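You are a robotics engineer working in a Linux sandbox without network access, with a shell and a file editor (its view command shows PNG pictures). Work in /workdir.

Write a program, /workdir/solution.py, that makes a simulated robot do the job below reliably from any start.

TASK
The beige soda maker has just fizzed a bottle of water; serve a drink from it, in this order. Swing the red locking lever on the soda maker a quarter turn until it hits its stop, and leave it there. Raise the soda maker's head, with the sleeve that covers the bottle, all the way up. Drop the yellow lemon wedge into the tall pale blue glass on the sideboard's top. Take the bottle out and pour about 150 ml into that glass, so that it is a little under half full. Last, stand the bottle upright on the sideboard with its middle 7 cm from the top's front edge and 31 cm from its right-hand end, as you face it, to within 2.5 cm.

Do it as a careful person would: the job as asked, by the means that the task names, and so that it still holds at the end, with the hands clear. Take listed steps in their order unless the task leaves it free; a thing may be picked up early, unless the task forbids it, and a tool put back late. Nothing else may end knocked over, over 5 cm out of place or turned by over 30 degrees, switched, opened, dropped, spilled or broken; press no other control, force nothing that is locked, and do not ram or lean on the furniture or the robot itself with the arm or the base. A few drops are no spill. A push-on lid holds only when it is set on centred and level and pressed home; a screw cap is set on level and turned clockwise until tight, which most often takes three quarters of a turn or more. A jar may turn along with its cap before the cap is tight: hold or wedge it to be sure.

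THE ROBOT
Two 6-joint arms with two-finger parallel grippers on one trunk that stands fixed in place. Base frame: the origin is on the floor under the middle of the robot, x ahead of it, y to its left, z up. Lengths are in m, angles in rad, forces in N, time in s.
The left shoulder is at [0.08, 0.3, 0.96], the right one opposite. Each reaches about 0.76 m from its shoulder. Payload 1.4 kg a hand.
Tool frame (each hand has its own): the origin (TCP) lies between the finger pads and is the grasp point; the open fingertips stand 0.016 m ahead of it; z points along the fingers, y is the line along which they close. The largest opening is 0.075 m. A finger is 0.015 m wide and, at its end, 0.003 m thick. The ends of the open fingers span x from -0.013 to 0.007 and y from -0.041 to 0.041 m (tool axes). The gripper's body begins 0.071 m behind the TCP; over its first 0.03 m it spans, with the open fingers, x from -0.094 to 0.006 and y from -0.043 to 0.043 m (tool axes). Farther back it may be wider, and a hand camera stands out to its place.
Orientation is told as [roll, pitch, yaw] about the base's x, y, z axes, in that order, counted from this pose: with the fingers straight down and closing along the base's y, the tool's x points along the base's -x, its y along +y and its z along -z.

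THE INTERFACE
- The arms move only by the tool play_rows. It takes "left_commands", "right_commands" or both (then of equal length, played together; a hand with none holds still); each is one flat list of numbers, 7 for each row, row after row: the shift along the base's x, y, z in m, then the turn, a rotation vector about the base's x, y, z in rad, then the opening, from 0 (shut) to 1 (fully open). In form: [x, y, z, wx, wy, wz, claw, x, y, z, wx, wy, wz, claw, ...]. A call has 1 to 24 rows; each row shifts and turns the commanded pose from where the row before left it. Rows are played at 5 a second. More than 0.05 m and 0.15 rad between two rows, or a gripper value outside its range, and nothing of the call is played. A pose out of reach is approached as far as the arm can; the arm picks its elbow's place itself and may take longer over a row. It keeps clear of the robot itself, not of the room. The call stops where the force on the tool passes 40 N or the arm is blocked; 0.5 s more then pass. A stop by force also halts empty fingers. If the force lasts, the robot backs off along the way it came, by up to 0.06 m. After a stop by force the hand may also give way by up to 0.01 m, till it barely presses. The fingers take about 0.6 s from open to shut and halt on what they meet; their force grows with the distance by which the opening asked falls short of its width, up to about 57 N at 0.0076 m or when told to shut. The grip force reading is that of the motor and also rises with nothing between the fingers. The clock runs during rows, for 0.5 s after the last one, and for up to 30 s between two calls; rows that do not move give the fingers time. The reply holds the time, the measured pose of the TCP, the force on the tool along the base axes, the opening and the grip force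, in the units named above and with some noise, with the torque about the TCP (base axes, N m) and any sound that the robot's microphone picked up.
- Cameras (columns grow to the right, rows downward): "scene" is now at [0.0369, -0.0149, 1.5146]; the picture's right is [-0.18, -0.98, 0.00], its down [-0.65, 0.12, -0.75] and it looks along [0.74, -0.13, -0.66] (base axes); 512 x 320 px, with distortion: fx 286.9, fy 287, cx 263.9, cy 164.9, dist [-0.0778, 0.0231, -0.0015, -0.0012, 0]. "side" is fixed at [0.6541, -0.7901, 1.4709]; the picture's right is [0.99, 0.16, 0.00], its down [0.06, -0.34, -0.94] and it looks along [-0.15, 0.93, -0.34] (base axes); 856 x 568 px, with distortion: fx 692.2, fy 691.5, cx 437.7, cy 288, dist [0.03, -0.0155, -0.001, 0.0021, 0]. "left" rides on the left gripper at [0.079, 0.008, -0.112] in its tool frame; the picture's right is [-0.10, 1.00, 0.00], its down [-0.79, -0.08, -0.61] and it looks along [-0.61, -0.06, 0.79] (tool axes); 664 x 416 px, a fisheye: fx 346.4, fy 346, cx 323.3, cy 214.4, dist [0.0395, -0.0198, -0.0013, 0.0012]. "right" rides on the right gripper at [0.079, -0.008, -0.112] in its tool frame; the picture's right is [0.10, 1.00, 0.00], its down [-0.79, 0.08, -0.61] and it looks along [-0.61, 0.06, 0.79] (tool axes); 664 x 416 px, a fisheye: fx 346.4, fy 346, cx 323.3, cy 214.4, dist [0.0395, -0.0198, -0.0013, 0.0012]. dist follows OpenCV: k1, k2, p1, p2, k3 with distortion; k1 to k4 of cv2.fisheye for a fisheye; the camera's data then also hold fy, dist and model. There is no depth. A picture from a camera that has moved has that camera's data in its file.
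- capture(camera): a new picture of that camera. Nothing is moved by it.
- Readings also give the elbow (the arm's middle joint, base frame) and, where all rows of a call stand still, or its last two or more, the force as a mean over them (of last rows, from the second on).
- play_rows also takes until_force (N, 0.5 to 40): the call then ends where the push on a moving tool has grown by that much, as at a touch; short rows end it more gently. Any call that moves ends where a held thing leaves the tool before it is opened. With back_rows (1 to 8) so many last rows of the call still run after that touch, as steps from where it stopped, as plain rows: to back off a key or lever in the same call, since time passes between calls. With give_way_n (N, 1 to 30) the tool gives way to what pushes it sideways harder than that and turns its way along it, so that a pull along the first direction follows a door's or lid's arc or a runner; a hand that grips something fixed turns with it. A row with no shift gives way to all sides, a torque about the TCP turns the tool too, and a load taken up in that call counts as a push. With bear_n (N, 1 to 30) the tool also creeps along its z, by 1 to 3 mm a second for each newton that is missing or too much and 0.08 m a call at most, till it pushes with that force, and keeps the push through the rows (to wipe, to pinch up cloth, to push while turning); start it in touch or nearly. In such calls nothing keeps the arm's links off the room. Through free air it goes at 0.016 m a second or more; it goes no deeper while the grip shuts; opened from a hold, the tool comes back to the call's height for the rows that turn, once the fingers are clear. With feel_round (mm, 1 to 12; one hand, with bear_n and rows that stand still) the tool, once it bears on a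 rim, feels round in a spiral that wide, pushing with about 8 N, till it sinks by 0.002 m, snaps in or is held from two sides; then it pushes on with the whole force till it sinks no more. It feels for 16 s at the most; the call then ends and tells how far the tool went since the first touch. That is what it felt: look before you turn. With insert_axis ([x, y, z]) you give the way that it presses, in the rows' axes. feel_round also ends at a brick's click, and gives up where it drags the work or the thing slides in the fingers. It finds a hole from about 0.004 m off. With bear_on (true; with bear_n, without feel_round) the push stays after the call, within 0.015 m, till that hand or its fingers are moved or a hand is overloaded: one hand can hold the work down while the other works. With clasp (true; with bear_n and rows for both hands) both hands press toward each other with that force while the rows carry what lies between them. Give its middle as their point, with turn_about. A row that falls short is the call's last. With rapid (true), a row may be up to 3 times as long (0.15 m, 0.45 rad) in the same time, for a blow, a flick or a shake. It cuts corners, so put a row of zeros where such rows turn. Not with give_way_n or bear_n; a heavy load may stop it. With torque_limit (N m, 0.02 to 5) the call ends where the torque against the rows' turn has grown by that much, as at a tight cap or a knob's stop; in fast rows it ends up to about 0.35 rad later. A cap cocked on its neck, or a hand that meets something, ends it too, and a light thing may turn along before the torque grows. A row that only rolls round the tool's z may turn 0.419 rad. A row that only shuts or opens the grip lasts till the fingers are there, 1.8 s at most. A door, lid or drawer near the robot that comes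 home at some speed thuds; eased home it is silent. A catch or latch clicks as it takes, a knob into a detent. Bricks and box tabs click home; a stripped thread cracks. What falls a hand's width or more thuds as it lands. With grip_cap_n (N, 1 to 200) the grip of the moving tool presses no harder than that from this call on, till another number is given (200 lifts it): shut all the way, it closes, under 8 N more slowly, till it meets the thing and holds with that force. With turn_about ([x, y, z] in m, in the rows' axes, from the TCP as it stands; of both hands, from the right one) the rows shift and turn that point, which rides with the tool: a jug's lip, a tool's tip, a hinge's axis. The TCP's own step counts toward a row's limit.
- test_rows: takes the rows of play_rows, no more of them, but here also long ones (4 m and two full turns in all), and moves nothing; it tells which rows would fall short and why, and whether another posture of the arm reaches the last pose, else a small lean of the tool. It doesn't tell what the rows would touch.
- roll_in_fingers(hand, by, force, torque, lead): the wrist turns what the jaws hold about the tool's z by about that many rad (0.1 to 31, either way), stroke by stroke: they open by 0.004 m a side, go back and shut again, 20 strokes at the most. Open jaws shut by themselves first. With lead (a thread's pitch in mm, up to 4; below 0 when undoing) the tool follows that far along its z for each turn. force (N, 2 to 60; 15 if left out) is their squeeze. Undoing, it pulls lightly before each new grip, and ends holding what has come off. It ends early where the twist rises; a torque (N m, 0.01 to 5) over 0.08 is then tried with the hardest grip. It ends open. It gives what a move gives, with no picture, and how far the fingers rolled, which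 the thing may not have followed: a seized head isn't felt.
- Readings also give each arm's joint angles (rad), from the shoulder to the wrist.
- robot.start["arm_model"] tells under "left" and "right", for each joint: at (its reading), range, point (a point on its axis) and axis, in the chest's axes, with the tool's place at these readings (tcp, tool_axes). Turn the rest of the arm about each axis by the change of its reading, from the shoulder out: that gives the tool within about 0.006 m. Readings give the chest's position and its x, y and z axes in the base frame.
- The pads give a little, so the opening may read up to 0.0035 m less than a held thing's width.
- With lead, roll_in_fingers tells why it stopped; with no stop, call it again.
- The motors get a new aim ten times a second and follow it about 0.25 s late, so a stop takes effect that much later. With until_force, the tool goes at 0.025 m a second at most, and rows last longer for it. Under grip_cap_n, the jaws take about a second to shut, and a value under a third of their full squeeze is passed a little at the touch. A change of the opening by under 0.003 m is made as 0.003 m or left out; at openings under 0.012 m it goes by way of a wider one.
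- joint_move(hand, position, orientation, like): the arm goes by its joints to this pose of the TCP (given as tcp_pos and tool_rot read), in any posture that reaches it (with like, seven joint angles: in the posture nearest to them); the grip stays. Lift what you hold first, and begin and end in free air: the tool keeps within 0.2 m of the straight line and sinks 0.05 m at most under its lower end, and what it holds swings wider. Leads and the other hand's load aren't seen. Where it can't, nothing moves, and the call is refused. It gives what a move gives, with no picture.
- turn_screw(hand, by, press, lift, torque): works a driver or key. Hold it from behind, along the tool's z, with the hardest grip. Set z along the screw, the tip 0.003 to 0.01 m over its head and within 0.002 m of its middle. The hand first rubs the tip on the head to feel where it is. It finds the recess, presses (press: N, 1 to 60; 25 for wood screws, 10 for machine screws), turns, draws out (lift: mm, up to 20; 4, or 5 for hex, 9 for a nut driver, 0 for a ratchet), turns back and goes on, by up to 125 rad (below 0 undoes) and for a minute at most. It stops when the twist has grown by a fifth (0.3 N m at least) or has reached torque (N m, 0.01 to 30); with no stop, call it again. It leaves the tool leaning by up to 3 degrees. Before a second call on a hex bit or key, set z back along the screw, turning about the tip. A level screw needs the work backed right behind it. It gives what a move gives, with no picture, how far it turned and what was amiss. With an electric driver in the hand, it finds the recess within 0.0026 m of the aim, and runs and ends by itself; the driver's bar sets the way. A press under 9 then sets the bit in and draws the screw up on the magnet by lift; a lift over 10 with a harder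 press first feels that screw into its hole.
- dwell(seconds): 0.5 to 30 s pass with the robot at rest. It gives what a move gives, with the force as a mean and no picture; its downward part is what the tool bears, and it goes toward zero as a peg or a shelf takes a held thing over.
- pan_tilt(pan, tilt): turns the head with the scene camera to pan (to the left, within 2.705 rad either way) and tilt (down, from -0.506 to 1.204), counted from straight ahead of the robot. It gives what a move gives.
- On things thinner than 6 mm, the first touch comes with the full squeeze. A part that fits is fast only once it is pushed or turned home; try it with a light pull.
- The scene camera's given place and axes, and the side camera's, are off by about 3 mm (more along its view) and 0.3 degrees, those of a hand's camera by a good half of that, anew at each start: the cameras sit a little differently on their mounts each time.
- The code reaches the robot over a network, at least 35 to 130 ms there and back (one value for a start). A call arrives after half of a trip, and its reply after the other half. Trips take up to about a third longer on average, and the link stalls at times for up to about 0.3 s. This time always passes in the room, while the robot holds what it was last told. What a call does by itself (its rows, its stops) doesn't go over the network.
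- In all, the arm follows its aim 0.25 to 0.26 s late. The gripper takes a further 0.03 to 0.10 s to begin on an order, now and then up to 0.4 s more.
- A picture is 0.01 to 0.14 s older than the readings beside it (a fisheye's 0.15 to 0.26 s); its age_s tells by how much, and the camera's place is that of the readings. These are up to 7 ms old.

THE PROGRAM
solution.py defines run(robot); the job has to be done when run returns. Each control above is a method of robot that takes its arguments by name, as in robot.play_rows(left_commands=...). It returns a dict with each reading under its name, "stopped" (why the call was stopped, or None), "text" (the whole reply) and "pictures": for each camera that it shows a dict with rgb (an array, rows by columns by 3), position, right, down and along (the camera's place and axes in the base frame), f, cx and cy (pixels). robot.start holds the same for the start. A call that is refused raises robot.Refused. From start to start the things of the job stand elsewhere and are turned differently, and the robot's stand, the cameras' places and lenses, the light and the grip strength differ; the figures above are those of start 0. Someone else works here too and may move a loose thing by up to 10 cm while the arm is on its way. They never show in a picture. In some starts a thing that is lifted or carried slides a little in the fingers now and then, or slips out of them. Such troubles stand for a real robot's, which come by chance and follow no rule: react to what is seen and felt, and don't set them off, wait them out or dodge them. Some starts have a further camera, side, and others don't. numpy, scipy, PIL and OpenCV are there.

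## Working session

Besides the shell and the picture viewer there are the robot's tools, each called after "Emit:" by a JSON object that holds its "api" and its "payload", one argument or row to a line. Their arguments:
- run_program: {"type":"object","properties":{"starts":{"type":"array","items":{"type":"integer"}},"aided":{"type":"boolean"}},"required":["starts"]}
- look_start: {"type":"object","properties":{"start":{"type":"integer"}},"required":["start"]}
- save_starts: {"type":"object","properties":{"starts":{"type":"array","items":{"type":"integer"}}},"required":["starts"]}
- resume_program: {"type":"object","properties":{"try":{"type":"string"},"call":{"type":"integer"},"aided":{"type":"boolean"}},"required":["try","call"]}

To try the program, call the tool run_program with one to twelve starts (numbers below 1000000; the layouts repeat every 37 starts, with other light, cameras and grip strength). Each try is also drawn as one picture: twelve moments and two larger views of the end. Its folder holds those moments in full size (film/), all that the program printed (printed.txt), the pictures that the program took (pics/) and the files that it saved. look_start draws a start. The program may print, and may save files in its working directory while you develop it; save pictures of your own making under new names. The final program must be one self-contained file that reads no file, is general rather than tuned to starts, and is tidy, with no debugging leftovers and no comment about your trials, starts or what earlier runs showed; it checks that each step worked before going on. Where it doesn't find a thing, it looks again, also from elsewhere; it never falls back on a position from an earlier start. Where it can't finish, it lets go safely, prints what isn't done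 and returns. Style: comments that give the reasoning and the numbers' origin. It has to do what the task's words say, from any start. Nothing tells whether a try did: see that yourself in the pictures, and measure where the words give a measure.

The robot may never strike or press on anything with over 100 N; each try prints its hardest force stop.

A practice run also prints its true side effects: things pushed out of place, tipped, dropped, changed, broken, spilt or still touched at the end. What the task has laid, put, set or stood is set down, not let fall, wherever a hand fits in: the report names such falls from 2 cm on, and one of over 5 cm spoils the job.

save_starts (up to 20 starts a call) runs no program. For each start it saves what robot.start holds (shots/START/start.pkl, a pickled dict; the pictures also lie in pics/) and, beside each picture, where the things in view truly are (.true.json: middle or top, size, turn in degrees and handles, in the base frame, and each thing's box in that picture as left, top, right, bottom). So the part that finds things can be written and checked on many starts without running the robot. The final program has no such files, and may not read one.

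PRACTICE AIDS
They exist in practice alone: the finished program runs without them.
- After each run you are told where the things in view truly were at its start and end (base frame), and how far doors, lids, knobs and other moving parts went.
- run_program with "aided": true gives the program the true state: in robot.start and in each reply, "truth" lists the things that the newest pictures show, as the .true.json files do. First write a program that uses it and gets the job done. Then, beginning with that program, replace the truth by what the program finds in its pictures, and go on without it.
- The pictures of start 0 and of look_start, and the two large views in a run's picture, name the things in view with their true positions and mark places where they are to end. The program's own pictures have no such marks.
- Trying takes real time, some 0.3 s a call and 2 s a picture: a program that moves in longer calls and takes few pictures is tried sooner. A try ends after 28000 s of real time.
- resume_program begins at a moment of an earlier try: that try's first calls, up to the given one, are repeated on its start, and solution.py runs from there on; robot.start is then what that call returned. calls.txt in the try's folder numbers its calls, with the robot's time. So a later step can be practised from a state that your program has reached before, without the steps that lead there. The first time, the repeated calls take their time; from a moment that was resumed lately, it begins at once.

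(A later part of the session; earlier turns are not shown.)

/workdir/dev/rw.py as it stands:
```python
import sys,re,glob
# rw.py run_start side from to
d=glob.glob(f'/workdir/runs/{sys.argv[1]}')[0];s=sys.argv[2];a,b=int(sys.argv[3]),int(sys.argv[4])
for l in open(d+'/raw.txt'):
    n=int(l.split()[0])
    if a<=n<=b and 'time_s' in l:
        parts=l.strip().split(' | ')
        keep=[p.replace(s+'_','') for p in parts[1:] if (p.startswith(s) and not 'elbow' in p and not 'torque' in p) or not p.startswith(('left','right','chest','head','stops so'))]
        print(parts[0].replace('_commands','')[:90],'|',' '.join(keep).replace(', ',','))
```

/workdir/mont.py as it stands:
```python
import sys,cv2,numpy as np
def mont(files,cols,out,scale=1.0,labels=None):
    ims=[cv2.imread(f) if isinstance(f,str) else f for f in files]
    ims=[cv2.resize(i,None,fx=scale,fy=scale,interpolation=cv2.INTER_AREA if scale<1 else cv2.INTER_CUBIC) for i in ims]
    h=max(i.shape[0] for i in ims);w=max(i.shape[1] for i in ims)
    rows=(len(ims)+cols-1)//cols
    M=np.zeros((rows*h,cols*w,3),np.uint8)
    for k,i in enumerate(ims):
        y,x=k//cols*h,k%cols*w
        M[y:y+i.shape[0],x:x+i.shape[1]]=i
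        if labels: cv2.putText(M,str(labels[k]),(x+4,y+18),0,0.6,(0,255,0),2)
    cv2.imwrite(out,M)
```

```bash
cd /workdir && cat src/80_bottle.py
```

```text
# ---------------------------------------------------------------- the bottle
# Its body is wider than the jaws open, so it is held by the neck, with the fingers pointing a little up.

GRIP_PITCH = deg(8)
MOUTH = np.array([-0.009, 0.0, 0.009])  # its mouth in the tool frame, with the fingers just above its cone
WANTED = 150.0                          # ml
GOAL = [0.07, 0.31, TOP]                # from the top's front edge and from its right-hand end
# While it tilts (degrees): how far its mouth is short of the glass's middle and above the rim, and the hand's turn.
# Turned round the neck, the lower finger slopes down to the glass, so that no water runs back along it.
# From about 25 degrees on, the bottle's weight would swivel it in the fingers.
POUR_PATH = np.array([[0, 0.12, 0.13, 0], [30, 0.07, 0.12, 0], [55, 0.03, 0.10, 6], [72, 0.018, 0.07, 15],
                      [79, 0.014, 0.05, 15], [83, 0.013, 0.045, 15]])


class Grip:
    """How the bottle sits in the hand: its mouth shifted by x[:3] in the tool frame, and swivelled by x[3]."""

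    def __init__(self, x=np.zeros(4)):
        self.slid, self.mouth = x[0], MOUTH + x[:3]
        self.axes = aim(0, GRIP_PITCH - x[3])  # the tool's, while the bottle is upright

    def place(self, points):
        """Points of the bottle, from its foot, in the tool frame."""
        return self.mouth + (points - BOTTLE_H * UP) @ self.axes

    def balls(self):
        heights, radii = np.array([0.03, 0.06, 0.09, 0.12, 0.15, 0.185, 0.215]), [0.042] * 5 + [0.028, 0.018]
        return np.c_[self.place(heights[:, None] * UP), radii]

    def standing(self, foot, yaw):
        """The hand's pose with the bottle upright on that spot."""
        R = about(2, yaw) @ self.axes
        return foot + BOTTLE_H * UP - R @ self.mouth, R

    def pouring(self, glass, yaw, hand, tilt):
        """The hand's pose when it has rolled to its left (hand 1) or right."""
        out = heading(yaw + hand * QUARTER)
        short, high, turned = (np.interp(np.degrees(tilt), POUR_PATH[:, 0], POUR_PATH[:, k]) for k in (1, 2, 3))
        R = turn(tilt * np.cross(UP, out)) @ about(2, yaw + hand * deg(turned)) @ self.axes
        return glass - short * out + (RIM + high) * UP - R @ self.mouth, R


def sight_grip(work, arm):
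    """See how the bottle sits now, since it may slide. The neck leaves it some 0.017 m to do so."""
    view, (p, R) = arm.look(), arm.pose()

    def shape(x):
        return {name: p + Grip(x).place(solid) @ R.T for name, solid in {**BOTTLE, **NECK}.items()}

    guesses = np.array([[slid, 0, 0, swivel] for slid in (0, 0.006, 0.012, 0.018) for swivel in (0, -0.08, 0.08)])
    fit = max((settle(view, shape, guess, guess * [1, 0, 0, 0], np.array([0.01, 0.002, 0.001, 0.05]), (5, 3, 1.8, 1.1))
               for guess in guesses), key=lambda fit: fit.score)
    if fit.score > GOOD_FIT - 0.2:  # from this close, the clear bottle's edges are faint
        work.grip = Grip(fit.x)
        arm.load = work.grip.balls()


def weight(work):
    return 0.0098 * (work.fill + 60) * UP  # the empty bottle weighs about 60 g


def room_with_bottle(work, arm, poses, blocks):
    return clearance(arm.side, poses, np.vstack([hand_balls(arm.side, 0.035), work.grip.balls()]), blocks).min()


def plan_pour(work, arm):
    """The side of the glass that the bottle comes from is the better one, as it is carried less far."""
    plans, start = [], arm.meant()[0] if work.bottle is None else work.bottle + BOTTLE_H * UP
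    for off, hand in itertools.product(deg(np.arange(-50, 51, 10)), (1, -1)):
        yaw = bearing(arm.side, work.glass) + off
        poses = [work.grip.pouring(work.glass, yaw, hand, tilt) for tilt in deg([0, 15, 30, 45, 60, 75, 92])]
        cost = 0.3 * abs(off) + 0.4 * np.linalg.norm(poses[0][0] - start)
        plans.append(Plan(arm, 0.035, poses, cost, yaw=yaw, hand=hand))
    blocks, glass = work.blocks("bottle", "glass", "top"), [post(work.glass, GLASS_R, TOP, RIM)]
    return work.choose(plans, lambda plan: min(room_with_bottle(work, arm, plan.poses, blocks) - 0.01,
                                               room_with_bottle(work, arm, plan.poses[:4], glass)),
                       wanted=0.012, least_spare=0.015)


def plan_stand(work, arm, foot):
    plans = [Plan(arm, FULL_GAP, [work.grip.standing(foot + up * UP, yaw) for up in (0, 0.04)], 0.3 * abs(off),
                  foot=foot, yaw=yaw)
             for off in deg(np.arange(-50, 51, 10)) for yaw in [bearing(arm.side, foot) + off]]
    blocks = work.blocks("bottle", "top")
    return work.choose(plans, lambda plan: min(
        room_with_bottle(work, arm, plan.poses, blocks),
        plan.gaps(blocks, [backed(plan.poses[0], by) for by in (0, 0.05, 0.1)]).min()), wanted=0.01, least_spare=0.012)


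def plan_take(work):
    """Under the nozzle it has 0.007 m to rise, so it slides off the maker's base first, and not to the top's very edge.

    A hand that can also pour comes first."""
    foot, plans = work.bottle, []
    ends = [foot + 0.035 * UP] if foot[2] == TOP else [
        work.maker.place(-0.125 * heading(out) + (BASE_TOP + 0.012) * UP) for out in deg(np.arange(-45, 76, 15))]
    for arm in work.arms:
        then = plan_stand(work, arm, work.top.place(GOAL)) if is_poured(work) else plan_pour(work, arm)
        for off, end in itertools.product(deg(np.arange(-50, 51, 10)), ends):
            yaw = bearing(arm.side, foot) + off
            free = foot + 0.01 * UP if foot[2] == TOP else foot - 0.033 * heading(yaw)
            cost = 0.3 * abs(off) + 0.05 * (1 + level(end - free) @ heading(yaw))
            cost += (then.cost if then else 2.5) + 4 * max(0.07 - work.top.local(end)[0], 0)
            plans.append(Plan(arm, FULL_GAP, [work.grip.standing(spot, yaw) for spot in (foot, free, end)], cost))
    blocks, above = work.blocks("bottle", "base", "top", "head"), work.maker.head_blocks()

    def room(plan):
        way_in, way_out = [backed(plan.poses[0], by) for by in (0, 0.03, 0.06, 0.1)], along(plan.poses, 0.02)
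        return min(plan.gaps(blocks + above, way_in).min(), room_with_bottle(work, plan.arm, way_out, blocks),
                   gaps_to(above, way_out, hand_balls(plan.arm.side, 0.035)).min())

    return work.choose(plans, room, wanted=0.008, least_spare=0.012)


def take_bottle(work):
    work.grip = Grip()
    plan = plan_take(work)
    if not plan:
        raise Trouble("no hand gets at the bottle")
    arm, heavy = plan.arm, weight(work)
    work.approach(plan)
    arm.set_gap(0, grip_cap_n=200)
    if not -0.004 < arm.gap() - 2 * NECK_R < 0.008:  # a little low, the fingers meet the cone
        raise Trouble("the fingers missed the bottle's neck")
    # The soft arm is told to bear the weight, and somewhat more against its own friction.
    arm.holds, arm.load, arm.push_at = "bottle", work.grip.balls(), work.grip.place(0.08 * UP)
    arm.goal, work.bottle = arm.read(), None
    offset, rows = arm.meant()[0] - plan.poses[0][0], []
    for (p, R), speed, share in zip(plan.poses, (0.03, 0.04, 0.06), (0.89, 1.07, 1.22)):
        rows += arm.rows_through([(p + offset, R)], speed, share * heavy)
    arm.play(rows)


def tilt_to(work, plan, tilt, push=None):
    plan.arm.carry([work.grip.pouring(work.glass, plan.yaw, plan.hand, tilt)], push)


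def watch_glass(work, arm):
    """The ml in the glass, or None if no water shows. The same picture keeps the bottle's mouth over the glass."""
    view, solids = arm.look(), moved(GLASS, work.glass)
    fit = seek(view, lambda x: as_seen(solids, view.eye, x), np.zeros((1, 6)), np.repeat([0.003, 0.012], 3), 16, 2)
    if fit.score < GOOD_FIT - 0.06:  # the stream and the water hide some of its edges
        raise Trouble("the glass went out of sight")
    arm.learn(view, fit.x)
    return water_in(view, work.glass)


def let_run(work, plan, tilt, onset, most):
    """Tilt on until the water in the glass, with what is still to come, makes the amount. Returns the last tilt.

    By the bottle's shape, a degree lets out some 33 ml, over about 2.5 s. The tilt is known only to a degree
    or so, so it grows slowly, and what is seen in the glass tells when to stop."""
    then, before, waited = 0.0, None, 0
    for _ in range(25):
        tilt_to(work, plan, tilt)
        ml, now = watch_glass(work, plan.arm), plan.arm.readings["time_s"]
        if ml:
            work.poured, rate = ml, np.clip((ml - before) / (now - then), 0, 30) if before else 15
            if ml + 12 + 0.5 * rate > WANTED:  # some 12 ml follow while the bottle tilts back
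                break
            if ml + 2.5 * rate < WANTED:
                tilt += deg(0.6)
        elif tilt < most:
            tilt = min(tilt + deg(1.5 if tilt < onset else 0.7), most)
        elif (waited := waited + 1) > 2:
            break
        then, before = now, ml
    return tilt


def pour(work, plan):
    arm, full = plan.arm, work.fill + work.poured
    onset, most = tilt_that_leaves(work.fill) + deg(0.5), tilt_that_leaves(full - WANTED) + deg(2)
    steps = [tilt for tilt in deg([30, 55]) if tilt < onset - deg(20)]
    try:
        for tilt in steps + [onset - deg(14)]:
            tilt_to(work, plan, tilt)
        work.fix_by_glass(arm)
        sight_grip(work, arm)
        if needs_new_grip(work, 0.009):
            raise Trouble("the bottle slid in the fingers")
        tilt_to(work, plan, onset - deg(7))
        arm.trim(0.005, 2)
        tilt = onset - deg(2)
        # Each round ends with a look at still water. If none shows yet, the bottle tilts less than the hand.
        for further in deg([0, 2, 4, 6]):
            tilt = let_run(work, plan, tilt, onset, most + further)
            tilt_to(work, plan, tilt - deg(8))
            arm.robot.dwell(seconds=0.7)
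            work.poured = watch_glass(work, arm) or work.poured
            if work.poured > WANTED - 15:
                break
            tilt -= deg(0.3)
    finally:
        work.fill = full - work.poured
        if not arm.has_lost_it():
            for tilt in steps[::-1] + [0]:
                tilt_to(work, plan, tilt, 1.25 * weight(work))
    if not is_poured(work):
        raise Trouble("too little water shows in the glass")


def stand_bottle(work, plan):
    arm, work.plan = plan.arm, plan
    work.travel(arm, plan.poses[1])
    work.fix(arm, FAR_OFF)
    sight_grip(work, arm)
    p, R = work.grip.standing(plan.foot, plan.yaw)
    arm.carry([(p + 0.018 * UP, R)])
    arm.trim(0.006, 2)
    work.fix(arm)
    # With the push taken off, the bottle's own weight sets it down. With nothing under it, it sinks by 0.02 m.
    down, bearing_it = (p - 0.002 * UP, R), arm.push
    arm.play([row for push in (bearing_it, 1.5 * UP, -0.5 * UP) for row in arm.rows_through([down], 0.04, push)]
             + [STILL])
    if arm.miss()[0][2] > 0.011:
        arm.carry([plan.poses[1]], bearing_it)
        raise Trouble("the bottle doesn't meet the top")
    p, R = arm.pose()
    work.bottle = (p + R @ work.grip.place(0 * UP)) * [1, 1, 0] + TOP * UP
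    arm.let_go(FULL_GAP)
    arm.follow([(p - 0.1 * level(R[:, 2]) + 0.02 * UP, R)], 0.1, push=0 * UP)
    work.park(arm)
    work.locate_bottle()


def plan_stand_aside(work, arm, for_other=True):
    """A place to stand the bottle for the while, apart from where it is to end, and in reach of the other hand."""
    spots = [work.top.place([a, b, TOP]) for a in (0.06, 0.09, 0.12) for b in np.arange(0.08, 0.7, 0.03)]
    blocks, hands, pairs = work.blocks("top"), [arm, work.other(arm) if for_other else arm], []
    for foot in spots:
        if np.linalg.norm(foot - work.top.place(GOAL)) > 0.055 and distance_to(blocks, foot + 0.01 * UP) > 0.06:
            pairs.append([plan_stand(work, hand, foot) for hand in hands])
    return min(filter(all, pairs), key=lambda pair: pair[0].cost + pair[1].cost, default=[None])[0]


def is_poured(work):
    return work.poured > WANTED - 25


def needs_new_grip(work, leeway):
    """Held by little more than its lip, it may break out when tilted. If it keeps sliding, that is risked."""
    work.slides += work.grip.slid > leeway
    return work.grip.slid > leeway and work.slides < 4


def pour_drink(work):
    if not work.holder("bottle"):
        take_bottle(work)
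    arm = work.holder("bottle")
    plan = work.plan = plan_pour(work, arm)
    if plan:
        work.travel(arm, plan.poses[0])
        sight_grip(work, arm)
        if not needs_new_grip(work, 0.006):
            return pour(work, plan)
    aside = plan_stand_aside(work, arm, for_other=not plan)
    if not aside:
        raise Trouble("the bottle can't be brought to the glass")
    stand_bottle(work, aside)


def is_in_place(work):
    """Of the 0.025 m allowed, 0.009 m are kept back for the errors in seeing the bottle and the top's corner."""
    return work.bottle is not None and np.linalg.norm(work.bottle - work.top.place(GOAL)) < 0.016


def put_bottle_in_place(work):
    if not work.holder("bottle"):
        take_bottle(work)
    arm = work.holder("bottle")
    plan = plan_stand(work, arm, work.top.place(GOAL)) or plan_stand_aside(work, arm)
    if not plan:
        raise Trouble("the bottle can't be brought to its place")
    stand_bottle(work, plan)
```

```bash
cd /workdir && cat src/60_maker.py; cat dev/harness.py; cat dev/lg.sh; ls dev
```

```text
# ---------------------------------------------------------------- the lever
# A fingertip pushes the flag round. It takes about 0.05 N m.

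QUARTER, LEVER_TORQUE = np.pi / 2, 0.05


def lever_stroke(arm, maker, R, gap, finger, radius, end, dip, cost):
    """The tip pushes the flag's long end away (radius above 0), or sweeps its short end aside (below 0).

    The tip's innermost corner keeps that radius, and its lowest one dips that far below the flag's top.
    None if another part of the finger would touch near the shaft."""
    skin = np.vstack([finger_points(gap, sign, np.arange(0.016, -0.04, -0.004), 4)
                      for sign in ((1, -1) if gap == 0 else (finger,))])
    tip, skin = skin[skin[:, 2] > 0.015] @ R.T, skin @ R.T
    height = tip[:, 2].min() + dip - 0.012
    skin = skin[np.abs(skin[:, 2] - height) < 0.013]
    angles = np.linspace(min(maker.lever, end - 0.2), end, 6)
    ways = np.sign(radius) * about(2, maker.yaw + angles)[:, :, 0]
    outward = np.cross(ways, UP)
    shift = abs(radius) - (tip @ outward.T).min(0)
    radii = skin @ outward.T + shift
    ahead = np.where(np.abs(np.sign(radius) * radii - 0.006) < 0.026, skin @ ways.T, -1.0)  # beside the flag
    touch = np.average(radii, 0, np.exp((ahead - ahead.max(0)) / 0.001))
    if touch.min() < 0.7 * abs(radius):
        return None
    places = maker.place(PIVOT) - height * UP + shift[:, None] * outward - (ahead.max(0) + 0.004)[:, None] * ways
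    places = [places[0] - 0.007 * ways[0], *places, places[-1] - 0.009 * ways[-1]]
    return Plan(arm, gap, [(p, R) for p in places], cost, rise=0.2, angles=angles, tip=tip.mean(0) @ R,
                pushes=LEVER_TORQUE / np.minimum(touch, 0.025)[:, None] * ways)


def lever_plans(work, tight):
    """Where the hand doesn't get all the way round the long end, the short end has to finish the turn."""
    maker, plans, step = work.maker, [], 1 if tight else 2
    pivot = maker.place(PIVOT)
    strokes = [(0.019, 90, 0.01, 0.0), (0.014, 90, 0.01, 0.25)]  # radius, end, dip and cost
    if maker.lever < deg(42):
        strokes += [(0.019, 62, 0.01, 0.5), (0.019, 52, 0.01, 0.6), (0.014, 52, 0.01, 0.75)]
        strokes += [(0.011, 48, 0.007, 1.1)] * tight
    else:
        strokes += [(-0.010, 90, 0.01, 0.1)] + [(-0.010, 90, 0.007, 0.35), (-0.013, 90, 0.007, 0.7)] * tight
    for arm, off, pitch, roll in itertools.product(work.arms, deg(np.arange(-30, 41, 5 * step)),
                                                   deg(np.arange(0, 28, 4.5 * step)), deg(np.arange(-90, 91, 15 * step))):
        R = aim(bearing(arm.side, pivot) + off, pitch, roll)
        if arm.spare([(pivot - 0.045 * R[:, 2], R)])[0] > 0:
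            awkward = 0.1 * abs(off) + 0.2 * pitch
            plans += [lever_stroke(arm, maker, R, gap, finger, radius, deg(end), dip, cost + awkward + gap)
                      for gap, finger in ((0, 1), (FULL_GAP, 1), (FULL_GAP, -1)) for radius, end, dip, cost in strokes]
    return [plan for plan in plans if plan]


def plan_lever(work):
    """At the end of the arms' reach, more postures are tried, and smaller holds on the flag."""
    blocks = work.blocks("lever")

    def room(plan):
        stroke, balls = plan.poses[1:-1], plan.arm.balls(plan.gap)
        least = plan.gaps(blocks, stroke).min()
        if least > 0:
            passing = [(plan.angles[k], [plan.backed(by, k) for by in (0, 0.015, 0.03)], balls) for k in (0, -1)]
            passing += [(angle, [pose], balls[balls[:, 2] < 0]) for angle, pose in zip(plan.angles, stroke)]
            for angle, poses, own in passing:
                least = min(least, gaps_to(work.maker.changed(lever=angle).lever_blocks(), poses, own).min() + 0.004)
            least = min(least, plan.way_in(blocks), plan.way_in(blocks, -1))
        return least

    plan = work.choose(lever_plans(work, False), room, least_spare=0.012)
    return plan if plan and plan.cost < 1.2 else work.choose(lever_plans(work, True), room, least_spare=0.001)


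def swing_lever(work):
    plan = plan_lever(work)
    if not plan:
        raise Trouble("no hand gets at the lever")
    work.approach(plan)
    arm, (_, *stroke, after), end = plan.arm, plan.poses, plan.angles[-1]
    arm.push_at, rows = plan.tip, []
    for (p, R), push in zip(stroke, plan.pushes):
        rows += arm.rows_through([(p, R)], 0.04, push)
    if end == QUARTER:  # a little farther and 1.5 N harder, to be sure of the stop
        rows += arm.rows_through([(p + 0.002 * unit(push), R)], 0.04, push + 1.5 * unit(push)) + [STILL] * 2
    arm.play(rows + arm.rows_through([(p, R)], 0.04, 0 * UP) + arm.rows_through([after], 0.04) + [STILL])
    arm.follow([plan.backed(0.07, -1)], 0.08, rest=1)
    angle, doubt = work.measure(arm, "lever", end)
    work.maker.lever = QUARTER if end == QUARTER and is_at_stop(angle, doubt) else min(angle, deg(80))
    if work.maker.lever < end - deg(9):
        raise Trouble("the lever didn't go far enough")


def is_at_stop(angle, doubt):
    return angle > QUARTER - deg(3) - min(2 * doubt, deg(10))


# ---------------------------------------------------------------- the head
# It sticks at the bottom harder than the soft wrist can lift, and a harder pull would tip the maker.
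# So the fingers first squeeze it up against the open latch. From there a finger under its tab lifts it.

LOOSE = 0.008  # from this lift on, it sticks no more


def plan_squeeze(work):
    """The upper finger has to lie over the latch, the lower under the head, and neither near the fizz button.

    They close upright: on a slant, they would drag the latch along, and the lever off its stop."""
    maker, plans = work.maker, []
    latch = maker.place([[a, PIVOT[1], LATCH_TOP] for a in (0.013, 0.02, 0.027)])
    underside = maker.place([[a, -0.031, HEAD_UNDERSIDE] for a in np.arange(-0.02, 0.04, 0.005)])
    tips = maker.place([[a, b, (LATCH_TOP + HEAD_UNDERSIDE) / 2] for a in np.arange(0.01, 0.055, 0.003)
                        for b in np.arange(-0.044, -0.015, 0.002)])
    button = post(maker.place([0.005, 0, 0]), 0.022, 1.15, 1.2)  # with the way that it rises
    near = [button, maker.lever_blocks()[0], post(maker.origin, 0.0233, 1.08, 1.13), *maker.body_blocks()[1:]]
    fingers = np.vstack([finger_points(gap, sign, [0.016, 0.002, -0.012, -0.03], 3)
                         for gap in (FULL_GAP, 0.056) for sign in (1, -1)])
    for yaw, roll in itertools.product(deg(np.arange(-10, 91, 5)), (QUARTER, -QUARTER)):
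        R = aim(maker.yaw + yaw, 0, roll)
        P = tips - 0.016 * R[:, 2]
        hold = np.min([inside_finger((spots - P[:, None]) @ R).max(1) for spots in (latch, underside)], 0)
        margin = np.minimum(hold, distance_to(near, P[:, None] + fingers @ R.T).min(1) - 0.001)
        if margin.max() > 0:
            cost = np.exp(-margin.max() / 0.004)
            plans += [Plan(arm, FULL_GAP, [(P[margin.argmax()], R)], cost, margin=margin.max()) for arm in work.arms]
    blocks = work.blocks()
    return work.choose(plans, lambda plan: plan.way_in(blocks), wanted=0.003)


def squeeze_head(work):
    plan = plan_squeeze(work)
    if not plan:
        raise Trouble("no hand gets at the maker's head")
    work.approach(plan)
    arm, (p, R) = plan.arm, plan.poses[0]
    # The jaws stop at 0.058 m while it sticks, and at the head's own 0.042 m once it has come loose.
    for force in (28, 40, 55):
        arm.set_gap(0, grip_cap_n=force)
        arm.play([STILL] * 4)
        if arm.gap() < 0.052:
            break
    lift = float(np.clip(0.056 - arm.gap(), 0, 0.015))
    # Should the upper finger rub on the latch as it lets go, then the way that keeps the lever at its stop.
    p = p + lift / 2 * UP - 0.008 * heading(work.maker.yaw + QUARTER)
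    arm.follow([(p, R)], 0.05)
    arm.let_go(FULL_GAP)
    arm.follow([backed((p, R), 0.07)], 0.07, rest=1)
    work.maker.lift = lift
    work.maker.lift = work.measure(arm, "lift", lift)[0]
    if work.maker.lift < LOOSE:
        raise Trouble("the maker's head didn't come loose")
    with contextlib.suppress(Trouble):  # from here the flag may be hard to make out
        angle, doubt = work.measure(arm, "lever", QUARTER)
        if not is_at_stop(angle, doubt):
            work.maker.lever = min(angle, deg(80))


def plan_lift(work):
    """With the hand on its side, the lower fingertip goes under the tab."""
    maker, plans = work.maker, []
    for arm, yaw, pitch, roll in itertools.product(work.arms, deg(np.arange(-40, 41, 10)), deg([0, 10]), deg([90, -90])):
        R = aim(maker.yaw + yaw, pitch, roll)
        tip = np.array([-0.003, -np.sign(R[2, 1]) * FULL_GAP / 2, 0.016])
        poses = [(maker.place([-0.056 - 0.006 * abs(np.sin(yaw)), 0, TAB_UNDERSIDE + lift]) - R @ tip, R)
                 for lift in (maker.lift - 0.011, maker.lift, HEAD_TRAVEL)]
        plans.append(Plan(arm, FULL_GAP, poses, 0.4 * yaw ** 2 + 0.3 * pitch, tip=tip))
    low, high = work.blocks(), work.blocks("head")
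    return work.choose(plans, lambda plan: min(plan.way_in(low), plan.gaps(high, between(*plan.poses[1:], 0.035)).min()),
                       wanted=0.003, least_spare=0.012)


def lift_head(work):
    plan = plan_lift(work)
    if not plan:
        raise Trouble("no hand gets under the maker's tab")
    work.approach(plan)
    arm, (_, under, (top, R)) = plan.arm, plan.poses
    arm.push_at, arm.heard = plan.tip - [0, 0, 0.008], ""
    # The push bends the arm by some 0.14 m. It is built up and taken off within one call, since the
    # robot would take the arm for blocked. Once moving, the head runs some 0.02 m ahead of the hand.
    end = max(top[2] - 0.02, under[0][2] + 0.005) * UP + top * [1, 1, 0]
    rows = arm.rows_through([under], 0.2, work.lift_force * UP) + arm.rows_through([(end, R)], 0.06) + [STILL] * 2
    work.lift_force += 1.2  # for the next go, should this one fall short
    arm.play(rows + arm.rows_through([(end - 0.01 * UP, R)], 0.2, 0 * UP) + [STILL])
    p = arm.meant()[0] - max(arm.miss()[0][2], 0) * UP
    work.maker.lift = HEAD_TRAVEL if "click" in arm.heard else work.maker.lift + max(p[2] - under[0][2], 0)
    arm.follow([(p, R), backed((p, R), 0.09)], 0.08, rest=1)
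    work.maker.lift = work.measure(arm, "lift", work.maker.lift, FAR_OFF)[0]
    if work.maker.lift < HEAD_TRAVEL - 0.005:
        raise Trouble("the maker's head didn't go all the way up")
    work.maker.lift = HEAD_TRAVEL
    work.look_round()


# ================================================================ development harness
import sys, time, pickle, traceback, copy
sys.path.insert(0, '/workdir/dev')
from rec import Rec
_run = run
REC = None
def _mm(v): return np.round(np.asarray(v) * 1000).astype(int)
def _truth():
    T = REC.T; out = []
    if 'soda maker catch' in T: out.append(f"lever {T['soda maker catch']['now']:.0f} pivot {_mm(T['soda maker catch']['pivot'][:2])}")
    if 'soda maker head' in T: out.append(f"lift {135 - 1000 * T['soda maker head']['now']:.0f}")
    for n in ('lemon wedge', 'tall glass', 'soda bottle'):
        if n in T: out.append(f"{n.split()[-1]} {_mm(T[n]['centre'])}")
    return ' '.join(out)
def _describe(r):
    p, Rm = r.poses[0]; z = Rm[:, 2]; st = stance_of(r.arm.side, [r.poses[0]])[0]
    return (f"{r.arm.side[0]} c{r.cost:.2f} room {r.room*1000:.0f} spare {r.spare*1000:.0f} p {_mm(p)} az {np.degrees(azimuth(z)):.0f} pitch {np.degrees(np.arcsin(z[2])):.0f} wyaw {np.degrees(st[4]):.0f} roll {np.degrees(st[5]):.0f} gap {r.gap:.3f} "
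            + ' '.join(f"{k}={np.round(getattr(r, k), 3)}" for k in ('margin', 'width', 'hand') if hasattr(r, k)) + (f' F {np.linalg.norm(r.pushes, axis=1).round(1)}' if hasattr(r, 'pushes') else '') + (f" end {np.degrees(r.angles[-1]):.0f}" if hasattr(r, 'angles') else ''))
_depth = [0]
def _wrap_plan(name):
    f = globals()[name]
    def g(*a, **k):
        _depth[0] += 1
        try: r = f(*a, **k)
        finally: _depth[0] -= 1
        if not _depth[0]: REC.say(' ', name, _describe(r) if r else 'NONE')
        return r
    globals()[name] = g
for _n in [n for n in list(globals()) if n.startswith('plan_')]: _wrap_plan(_n)
def _wrap(owner, name, show=None, tag=False):
    f = getattr(owner, name, None) if owner else globals().get(name)
    if f is None: return
    def g(*a, **k):
        old = REC.tag
        if tag: REC.tag = name
        try: r = f(*a, **k)
        finally: REC.tag = old
        if show:
            s = show(r, *a)
            if s: REC.say('   ', name, s)
        return r
    setattr(owner, name, g) if owner else globals().__setitem__(name, g)
def _fit(r, *a): return f"score {r.score:.2f} n {len(r.hits)} shift {_mm(r.x[:3])} turn {np.degrees(r.x[3:6]).round(1)}" + (f" value {r.x[6]:.4f} +- {r.error[6]:.4f} part {r.part('flag'):.2f} {r.part('head'):.2f} | {_truth()}" if len(r.x) > 6 and r.error is not None else '')
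_wrap(None, 'camera_error', _fit); _wrap(None, 'fit_moving', _fit)
_learn = Arm.learn
def learn(arm, view, x):
    p = arm.pose()[0]; _learn(arm, view, x)
    REC.say('      learn', arm.side[0], f"cap {REC.n} moved {_mm(arm.pose()[0] - p)} total {_mm(arm.pose()[0] - arm.read()[0])} {np.degrees(turn_of(arm.pose()[1] @ arm.read()[1].T)).round(1)} at {_mm(arm.pose()[0])}")
Arm.learn = learn
_wrap(Arm, 'trim', lambda r, arm, *a: f"miss {_mm(arm.miss()[0])} {np.degrees(arm.miss()[1]).round(1)} lead {_mm(arm.lead[0])}")
_wrap(Arm, 'set_gap', lambda r, arm, gap, *a: f"{gap:.3f} -> {arm.gap():.4f} F {arm.value('grasp_force')} miss {_mm(arm.miss()[0])}")
_wrap(None, 'touch_down', lambda r, arm, pose, *a: f"at {_mm(r[0] - pose[0])} miss {_mm(arm.miss()[0])}")
_wrap(None, 'find_lemon', lambda r, *a: f"{r and (_mm(r.origin), round(np.degrees(r.yaw)))} true {REC.T.get('lemon wedge') and (_mm(REC.T['lemon wedge']['centre']), REC.T['lemon wedge'].get('yaw'))}")
_wrap(None, 'find_glass', lambda r, *a: f"{None if r is None else _mm(r)} true {REC.T.get('tall glass') and _mm(REC.T['tall glass']['centre'])}")
_wrap(None, 'find_again', lambda r, *a: f"{None if r is None else _mm(r)} | {_truth()}")
_wrap(None, 'bottle_holds', lambda r, *a: f"{r}")
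_wrap(None, 'tilt_to', lambda r, work, plan, tilt, *a: f"{np.degrees(tilt):.1f} miss {_mm(plan.arm.miss()[0])} {np.degrees(plan.arm.miss()[1]).round(1)} bottle {REC.T.get('soda bottle', {}).get('tilt', '')}")
_wrap(None, 'watch_glass', lambda r, *a: f"{r and round(r)} cap {REC.n}", True)
_wrap(Workplace, 'locate_glass', lambda r, w: f"floor change {np.subtract(*np.percentile(w.glass_floor - _floor.pop(), [85, 15])) if _floor else 0:.2f}" + (_floor.append(w.glass_floor) or ''))
_floor = []
_wrap(Workplace, 'locate_maker', lambda r, w: f"{_mm(w.maker.place(PIVOT))} {np.degrees(w.maker.yaw):.1f} | {_truth()}")
for _n in ('fix', 'measure', 'fix_by_glass', 'look_for'): _wrap(Workplace, _n, None, True)
for _n in ('sight_lemon',): _wrap(None, _n, None, True)
exec(open('/workdir/dev/extra.py').read())
def _logged(attempt):
    def at(w):
        REC.say('BEGIN', attempt.__name__); WORK[:] = [w]
        try: attempt(w)
        except Trouble as e: REC.say('TROUBLE', attempt.__name__, e, '|', _truth()); SEQ.append(f"{attempt.__name__}!({e})"); raise
        REC.say('END', attempt.__name__, '|', _truth()); SEQ.append(f"{attempt.__name__[:5]}{REC.last['time_s']:.0f}")
        if attempt.__name__ in ('swing_lever', 'squeeze_head') and 'soda maker catch' in REC.T: SEQ[-1] += f"<{REC.T['soda maker catch']['now']:.0f}>"
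    return at
STEPS[:] = [s._replace(attempt=_logged(globals()[s.attempt.__name__])) for s in STEPS[:globals().get('LAST', 9)]]
WORK = []
SEQ = []
def run(robot):
    global REC
    REC = Rec(robot)
    REC.say('START', _truth())
    try: _run(REC)
    except Exception: REC.say(traceback.format_exc()); SEQ.append(traceback.format_exc()[-200:])
    w = WORK and WORK[0]
    if w and w.poured and w.bottle is not None:
        left = bottle_holds(w.picture(), w.bottle)
        SEQ.append(f"| seen {w.poured:.0f} ml, bottle {w.fill + w.poured:.0f} -> {left and round(left)}")
        g = REC.T.get('goal of soda bottle')
        if g: SEQ.append(f"goal err {_mm(w.top.place(GOAL) - g['centre'])[:2]}")
    REC.say('FINISH', _truth())
    print(' '.join(SEQ), f"w{time.time() - REC.t0:.0f}")
_wrap(None, 'sight_grip', lambda r, w, arm: f"mouth {_mm(w.grip.mouth - MOUTH)} swivel {np.degrees(GRIP_PITCH - np.arcsin(w.grip.axes[2, 2])):.1f} gap {arm.gap():.4f} tilt {REC.T.get('soda bottle', {}).get('tilt', '')}", True)
#!/bin/bash
# lg.sh run start [from-pattern] [to-pattern]
f=/workdir/runs/$1_start$2/log.txt
awk -v a="${3:-START}" -v b="${4:-FINISH}" '$0~a{p=1} p{print} p&&$0~b{exit}' $f | sed -E 's/ w[0-9]+\]/]/; s/  +/ /g; s/\[ /[/g' | grep -v "camera_error.*XX" | cut -c1-${W:-210}
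__pycache__
all.sh
calib.py
crop.py
devlib.py
e1.py
e_both.py
exp_common.py
extra.py
fake.py
fake_patch.py
fit.py
fric.py
harness.py
kin.py
lag.py
layouts.pkl
lev.py
lev2.py
lev3.py
lev4.py
lev5.py
lever_search.py
lg.sh
lib.py
mklay.py
model.py
moves.py
offs.py
ov.py
raw.py
rec.py
refit.py
rw.py
shape.json
shape1.json
show.py
sub.py
t1.py
t2.py
t_dls.py
t_fill.py
t_front.py
t_headlever.py
t_held.py
t_held2.py
t_held3.py
t_inglass.py
t_lever.py
t_lever2.py
t_meas.py
t_mount.py
t_mount2.py
t_mount3.py
t_pick.py
t_play.py
t_read.py
t_scene.py
t_sq.py
t_survey.py
t_top.py
t_wide.py
t_wide2.py
truth.py
```

```bash
cd /workdir && ls runs/044_start27 | head -20; ls runs/044_start27 | wc -l; W=170 bash dev/lg.sh 044 27 "BEGIN pour_drink" | grep -v camera_error | head -90
```

```text
calls.txt
cap01_scene_look_for.pkl
cap02_scene_look_for.pkl
cap03_scene_look_for.pkl
cap04_scene_look_for.pkl
cap05_left_fix.pkl
cap06_left_fix.pkl
cap07_left_measure.pkl
cap08_left_fix.pkl
cap09_left_fix.pkl
cap100_right_watch_glass.pkl
cap101_right_watch_glass.pkl
cap102_right_watch_glass.pkl
cap103_right_watch_glass.pkl
cap104_right_watch_glass.pkl
cap105_right_watch_glass.pkl
cap106_right_watch_glass.pkl
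cap107_right_watch_glass.pkl
cap108_right_watch_glass.pkl
cap109_right_watch_glass.pkl
411
[92 176s] BEGIN pour_drink
[92 176s] plan_take l c0.38 room 15 spare 69 p [703 178 1094] az -11 pitch 8 wyaw -0 roll -0 gap 0.075 
[94 181s] learn l cap 38 moved [5 -3 -1] total [8 5 -11] [1.5 1.4 1.3] at [632 188 1092]
[95 184s] trim miss [-1 0 0] [-0.1 0. -0. ] lead [1 -1 2]
[96 184s] learn l cap 39 moved [-1 0 -2] total [8 5 -13] [1.5 1.3 0.9] at [674 184 1092]
[97 186s] trim miss [-1 0 0] [-0.1 0.3 0.4] lead [1 -1 2]
[98 188s] set_gap 0.000 -> 0.0352 F 50.2 miss [-1 0 -1]
[99 192s] !! ['stopped in row 15 (left hand): the held thing left the tool; the commanded pose is now the measured one']
[99 192s] TROUBLE pour_drink the left hand was stopped: stopped in row 15 (left hand): the held thing left the tool; the commanded pose is now the measured one | lever 89
[100 193s] set_gap 0.040 -> 0.0400 F 0.2 miss [0 0 0]
[103 198s] locate_maker [760 118 1185] 0.3 | lever 89 pivot [755 112] lift 135 wedge [542 -43 876] glass [552 -40 925] bottle [580 191 978]
[104 198s] fit_moving score 0.71 n 207 shift [0 0 0] turn [-0.1 -0.1 0. ] value 1.5370 +- 0.1151 part 0.86 0.79 | lever 89 pivot [755 112] lift 135 wedge [542 -43 876] gl
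[105 198s] find_glass [557 -35 0] true [552 -40 925]
[105 198s] locate_glass floor change 0.02
[106 198s] find_again [602 203 860] | lever 89 pivot [755 112] lift 135 wedge [542 -43 876] glass [552 -40 925] bottle [580 191 978]
[106 198s] BEGIN pour_drink
[106 198s] plan_take r c0.39 room 73 spare 19 p [597 198 1080] az 43 pitch 8 wyaw 0 roll 0 gap 0.075 
[108 205s] learn r cap 44 moved [0 8 2] total [0 8 2] [-0.9 -1.7 -1.5] at [536 152 1078]
[110 208s] trim miss [0 0 0] [0.1 -0.1 -0. ] lead [2 0 2]
[111 208s] learn r cap 45 moved [2 0 -1] total [1 8 1] [-1. -1.8 -1.7] at [577 178 1079]
[112 210s] trim miss [-1 0 -1] [-0.1 0.1 0.1] lead [2 0 2]
[113 211s] set_gap 0.000 -> 0.0344 F 50.3 miss [1 -2 -4]
[114 213s] plan_pour r c0.13 room 42 spare 41 p [493 67 1110] az 28 pitch 8 wyaw -17 roll -2 gap 0.035 hand=-1
[118 217s] sight_grip mouth [0 0 0] swivel 0.0 gap 0.0308 tilt 6
[120 219s] tilt_to 30.0 miss [-2 -1 1] [0.2 -1.1 -0. ] bottle 30
[121 220s] tilt_to 55.0 miss [-1 -2 0] [-0.2 -0.7 -0.4] bottle 54
[122 221s] tilt_to 71.3 miss [1 -2 4] [0.2 -1.3 -0.5] bottle 68
[123 221s] learn r cap 47 moved [-5 1 -2] total [-1 7 -2] [-2.8 -1.4 -2.2] at [530 -11 1054]
[124 221s] sight_grip mouth [0 0 0] swivel 0.0 gap 0.0304 tilt 68
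[125 223s] tilt_to 78.3 miss [-2 0 -1] [0.2 -0.9 0.1] bottle 75
[125 223s] trim miss [-2 0 -1] [0.2 -0.9 0.1] lead [2 0 2]
[126 224s] tilt_to 83.3 miss [0 -1 0] [0.2 -1.4 -0.3] bottle 79
[127 224s] learn r cap 49 moved [-1 -1 2] total [-1 7 -1] [-2.7 -1.8 -2.3] at [538 -17 1037]
[127 224s] watch_glass None cap 49
[128 225s] tilt_to 84.8 miss [1 -1 2] [0.2 -1.4 -0.3] bottle 80
[129 225s] learn r cap 50 moved [2 -1 0] total [1 6 -2] [-2.5 -1.7 -2.2] at [540 -19 1034]
[129 225s] watch_glass None cap 50
[130 226s] tilt_to 86.3 miss [-1 0 2] [0.2 -1.4 -0.2] bottle 82
[131 226s] learn r cap 51 moved [1 -1 -2] total [2 5 -4] [-2.5 -1.1 -2.2] at [541 -19 1032]
[131 226s] watch_glass None cap 51
[132 227s] tilt_to 87.0 miss [0 -1 3] [-0.1 -1.9 -0.1] bottle 82
[133 227s] learn r cap 52 moved [0 1 0] total [1 6 -4] [-2.4 -1. -2.2] at [539 -17 1033]
[133 227s] watch_glass None cap 52
[134 228s] tilt_to 87.7 miss [0 -1 3] [0.1 -1.5 -0.2] bottle 83
[135 228s] learn r cap 53 moved [-1 0 0] total [0 6 -4] [-2.3 -0.9 -2.3] at [538 -17 1033]
[135 228s] watch_glass None cap 53
[136 230s] tilt_to 88.4 miss [0 0 3] [-0. -1.5 0.1] bottle 84
[137 230s] learn r cap 54 moved [2 0 0] total [2 6 -3] [-2.4 -1. -2.2] at [540 -19 1034]
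[137 230s] watch_glass None cap 54
[138 231s] tilt_to 89.1 miss [-1 0 1] [-0.1 -1.3 0.2] bottle 84
[139 231s] learn r cap 55 moved [1 0 -1] total [3 5 -4] [-2.5 -0.8 -2.3] at [541 -18 1034]
[139 231s] watch_glass None cap 55
[140 232s] tilt_to 89.8 miss [-1 -1 1] [-0.2 -1.4 -0.2] bottle 85
[141 232s] learn r cap 56 moved [0 -1 1] total [3 4 -3] [-2.1 -0.8 -2.5] at [540 -18 1037]
[141 232s] watch_glass None cap 56
[142 233s] tilt_to 90.5 miss [-1 1 2] [-0.2 -1.5 0.2] bottle 85
[143 233s] learn r cap 57 moved [0 2 -1] total [3 6 -4] [-2.5 -0.9 -2.2] at [541 -18 1034]
[143 233s] watch_glass None cap 57
[144 234s] tilt_to 91.2 miss [-1 -1 2] [-0.3 -1.5 0.1] bottle 87
[145 234s] learn r cap 58 moved [1 0 -1] total [4 6 -5] [-2.5 -0.6 -2.3] at [541 -17 1034]
[145 234s] watch_glass None cap 58
[146 235s] tilt_to 91.4 miss [-1 -1 1] [-0.5 -1.5 0. ] bottle 87
[147 235s] learn r cap 59 moved [-1 1 0] total [3 6 -5] [-2.5 -0.6 -2.3] at [539 -17 1037]
[147 235s] watch_glass None cap 59
[148 236s] tilt_to 91.4 miss [-1 -1 0] [-0.5 -1.3 0.1] bottle 87
[149 236s] learn r cap 60 moved [1 0 0] total [4 6 -5] [-2.4 -0.5 -2.4] at [541 -17 1037]
[149 236s] watch_glass None cap 60
[150 238s] tilt_to 91.4 miss [-1 -1 -1] [-0.6 -1.2 0. ] bottle 87
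[151 238s] learn r cap 61 moved [2 0 -1] total [5 6 -6] [-2.2 -0.1 -2.3] at [542 -18 1038]
[151 238s] watch_glass None cap 61
[152 239s] tilt_to 83.4 miss [-2 -1 -2] [-0.9 -1.2 0.2] bottle 79
[154 240s] learn r cap 62 moved [-5 1 3] total [-1 7 -2] [-2.5 -1.2 -2.5] at [535 -16 1041]
[154 240s] watch_glass None cap 62
[155 241s] tilt_to 91.1 miss [1 -1 -3] [-1. -0.8 -0.2] bottle 87
[156 241s] learn r cap 63 moved [-2 1 1] total [-2 8 -2] [-3. -1.7 -2.5] at [537 -16 1042]
[156 241s] watch_glass None cap 63
[157 242s] tilt_to 91.8 miss [0 -1 -3] [-0.9 -0.9 0.2] bottle 88
[158 242s] learn r cap 64 moved [-3 1 3] total [-5 10 1] [-3.3 -2.3 -2.4] at [537 -16 1043]
[158 242s] watch_glass None cap 64
[159 244s] tilt_to 92.5 miss [0 -1 -6] [-1.7 -0.8 -0.1] bottle 90
[160 244s] learn r cap 65 moved [-2 1 1] total [-6 11 2] [-3.2 -2.7 -2.5] at [537 -16 1045]
[160 244s] watch_glass None cap 65
[161 245s] tilt_to 93.2 miss [-1 -1 -9] [-1.9 -0.3 0.2] bottle 91
[162 245s] learn r cap 66 moved [-4 1 3] total [-11 12 5] [-3.4 -3.5 -2.5] at [536 -16 1050]
[162 245s] watch_glass None cap 66
[163 246s] tilt_to 93.4 miss [0 -2 -12] [-2.4 0.1 -0. ] bottle 92
[164 246s] learn r cap 67 moved [2 -2 -1] total [-9 11 4] [-3.2 -3.2 -2.6] at [541 -18 1049]
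[164 246s] watch_glass None cap 67
[165 247s] tilt_to 93.4 miss [-1 -1 -14] [-2.9 0.1 0.1] bottle 92
[166 247s] learn r cap 68 moved [0 0 0] total [-9 11 4] [-3.1 -3.1 -2.6] at [541 -17 1051]
```

```bash
cd /workdir && cat dev/show.py; python3 dev/show.py 044_start27 "39,45,46,47,54,60" 3 0.8; python3 dev/rw.py 044_start27 left 97 100
```

```text
import sys,glob,pickle
sys.path[:0]=['/workdir','/workdir/dev']
from mont import *
from geo import *
def show(files,cols=3,scale=0.8,out='/workdir/v/a.png'):
    ims=[];L=[]
    for f in files:
        c=pickle.load(open(f,'rb'));im=c['cam']['rgb'][:,:,::-1].copy()
        if c['name'] in('left','right'): im=im[::-1,::-1].copy()
        if im.shape[1]!=664: im=cv2.resize(im,(664,int(664*im.shape[0]/im.shape[1])))
        ims.append(im);L.append(f.split('/')[-1][3:-4])
    mont(ims,cols,out,scale,L)
if __name__=='__main__':
    d=glob.glob(f'/workdir/runs/{sys.argv[1]}*')[0];fs=sorted(glob.glob(d+'/cap*.pkl'))
    if len(sys.argv)>2 and sys.argv[2]!='all': fs=[f for f in fs if int(f.split('/')[-1][3:].split('_')[0]) in eval(sys.argv[2]+',')] 
    show(fs,int(sys.argv[3]) if len(sys.argv)>3 else 3,float(sys.argv[4]) if len(sys.argv)>4 else 0.8)
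97 play_rows {'left': 4} time_s: 186.3 | tcp_pos: [0.6956,0.1707,1.107] tool_rot: [-3.032,-1.398,2.819] force: [-10.6,2.8,-1.2] finger_gap: 0.0744 grasp_force: 0.0 joint angles: [0.195,0.571,0.0,1.532,-0.703,1.557,0.021] left joints allow a turn about the tool's z of: [1.92,-1.92]
98 play_rows {'left': 3, 'grip_cap_n': 200} time_s: 187.9 | tcp_pos: [0.6961,0.1711,1.1076] tool_rot: [-3.023,-1.398,2.819] force: [-5.5,1.8,0.4] mean force: [-5.76,1.51,-0.11] finger_gap: 0.0352 grasp_force: 50.2 joint angles: [0.197,0.572,0.0,1.527,-0.7,1.566,0.021] left joints allow a turn about the tool's z of: [1.92,-1.92]
99 play_rows {'left': 15} time_s: 192.0 | tcp_pos: [0.5719,0.2068,1.1782] tool_rot: [-3.089,-1.238,2.887] force: [0.4,-0.2,0.6] finger_gap: 0.0 grasp_force: 37.1 joint angles: [0.168,0.077,0.0,2.063,-0.902,1.541,0.028] left joints allow a turn about the tool's z of: [1.92,-1.92] stopped in row 15 (left hand): the held thing left the tool; the commanded pose is now the measured one
100 play_rows {'left': 3, 'grip_cap_n': 200} time_s: 193.4 | tcp_pos: [0.5718,0.2065,1.1782] tool_rot: [-3.089,-1.238,2.885] force: [0.6,-0.6,-0.1] mean force: [0.01,0.02,-0.18] finger_gap: 0.04 grasp_force: 0.2 joint angles: [0.168,0.077,0.0,2.063,-0.902,1.541,0.028] left joints allow a turn about the tool's z of: [1.92,-1.92]
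```

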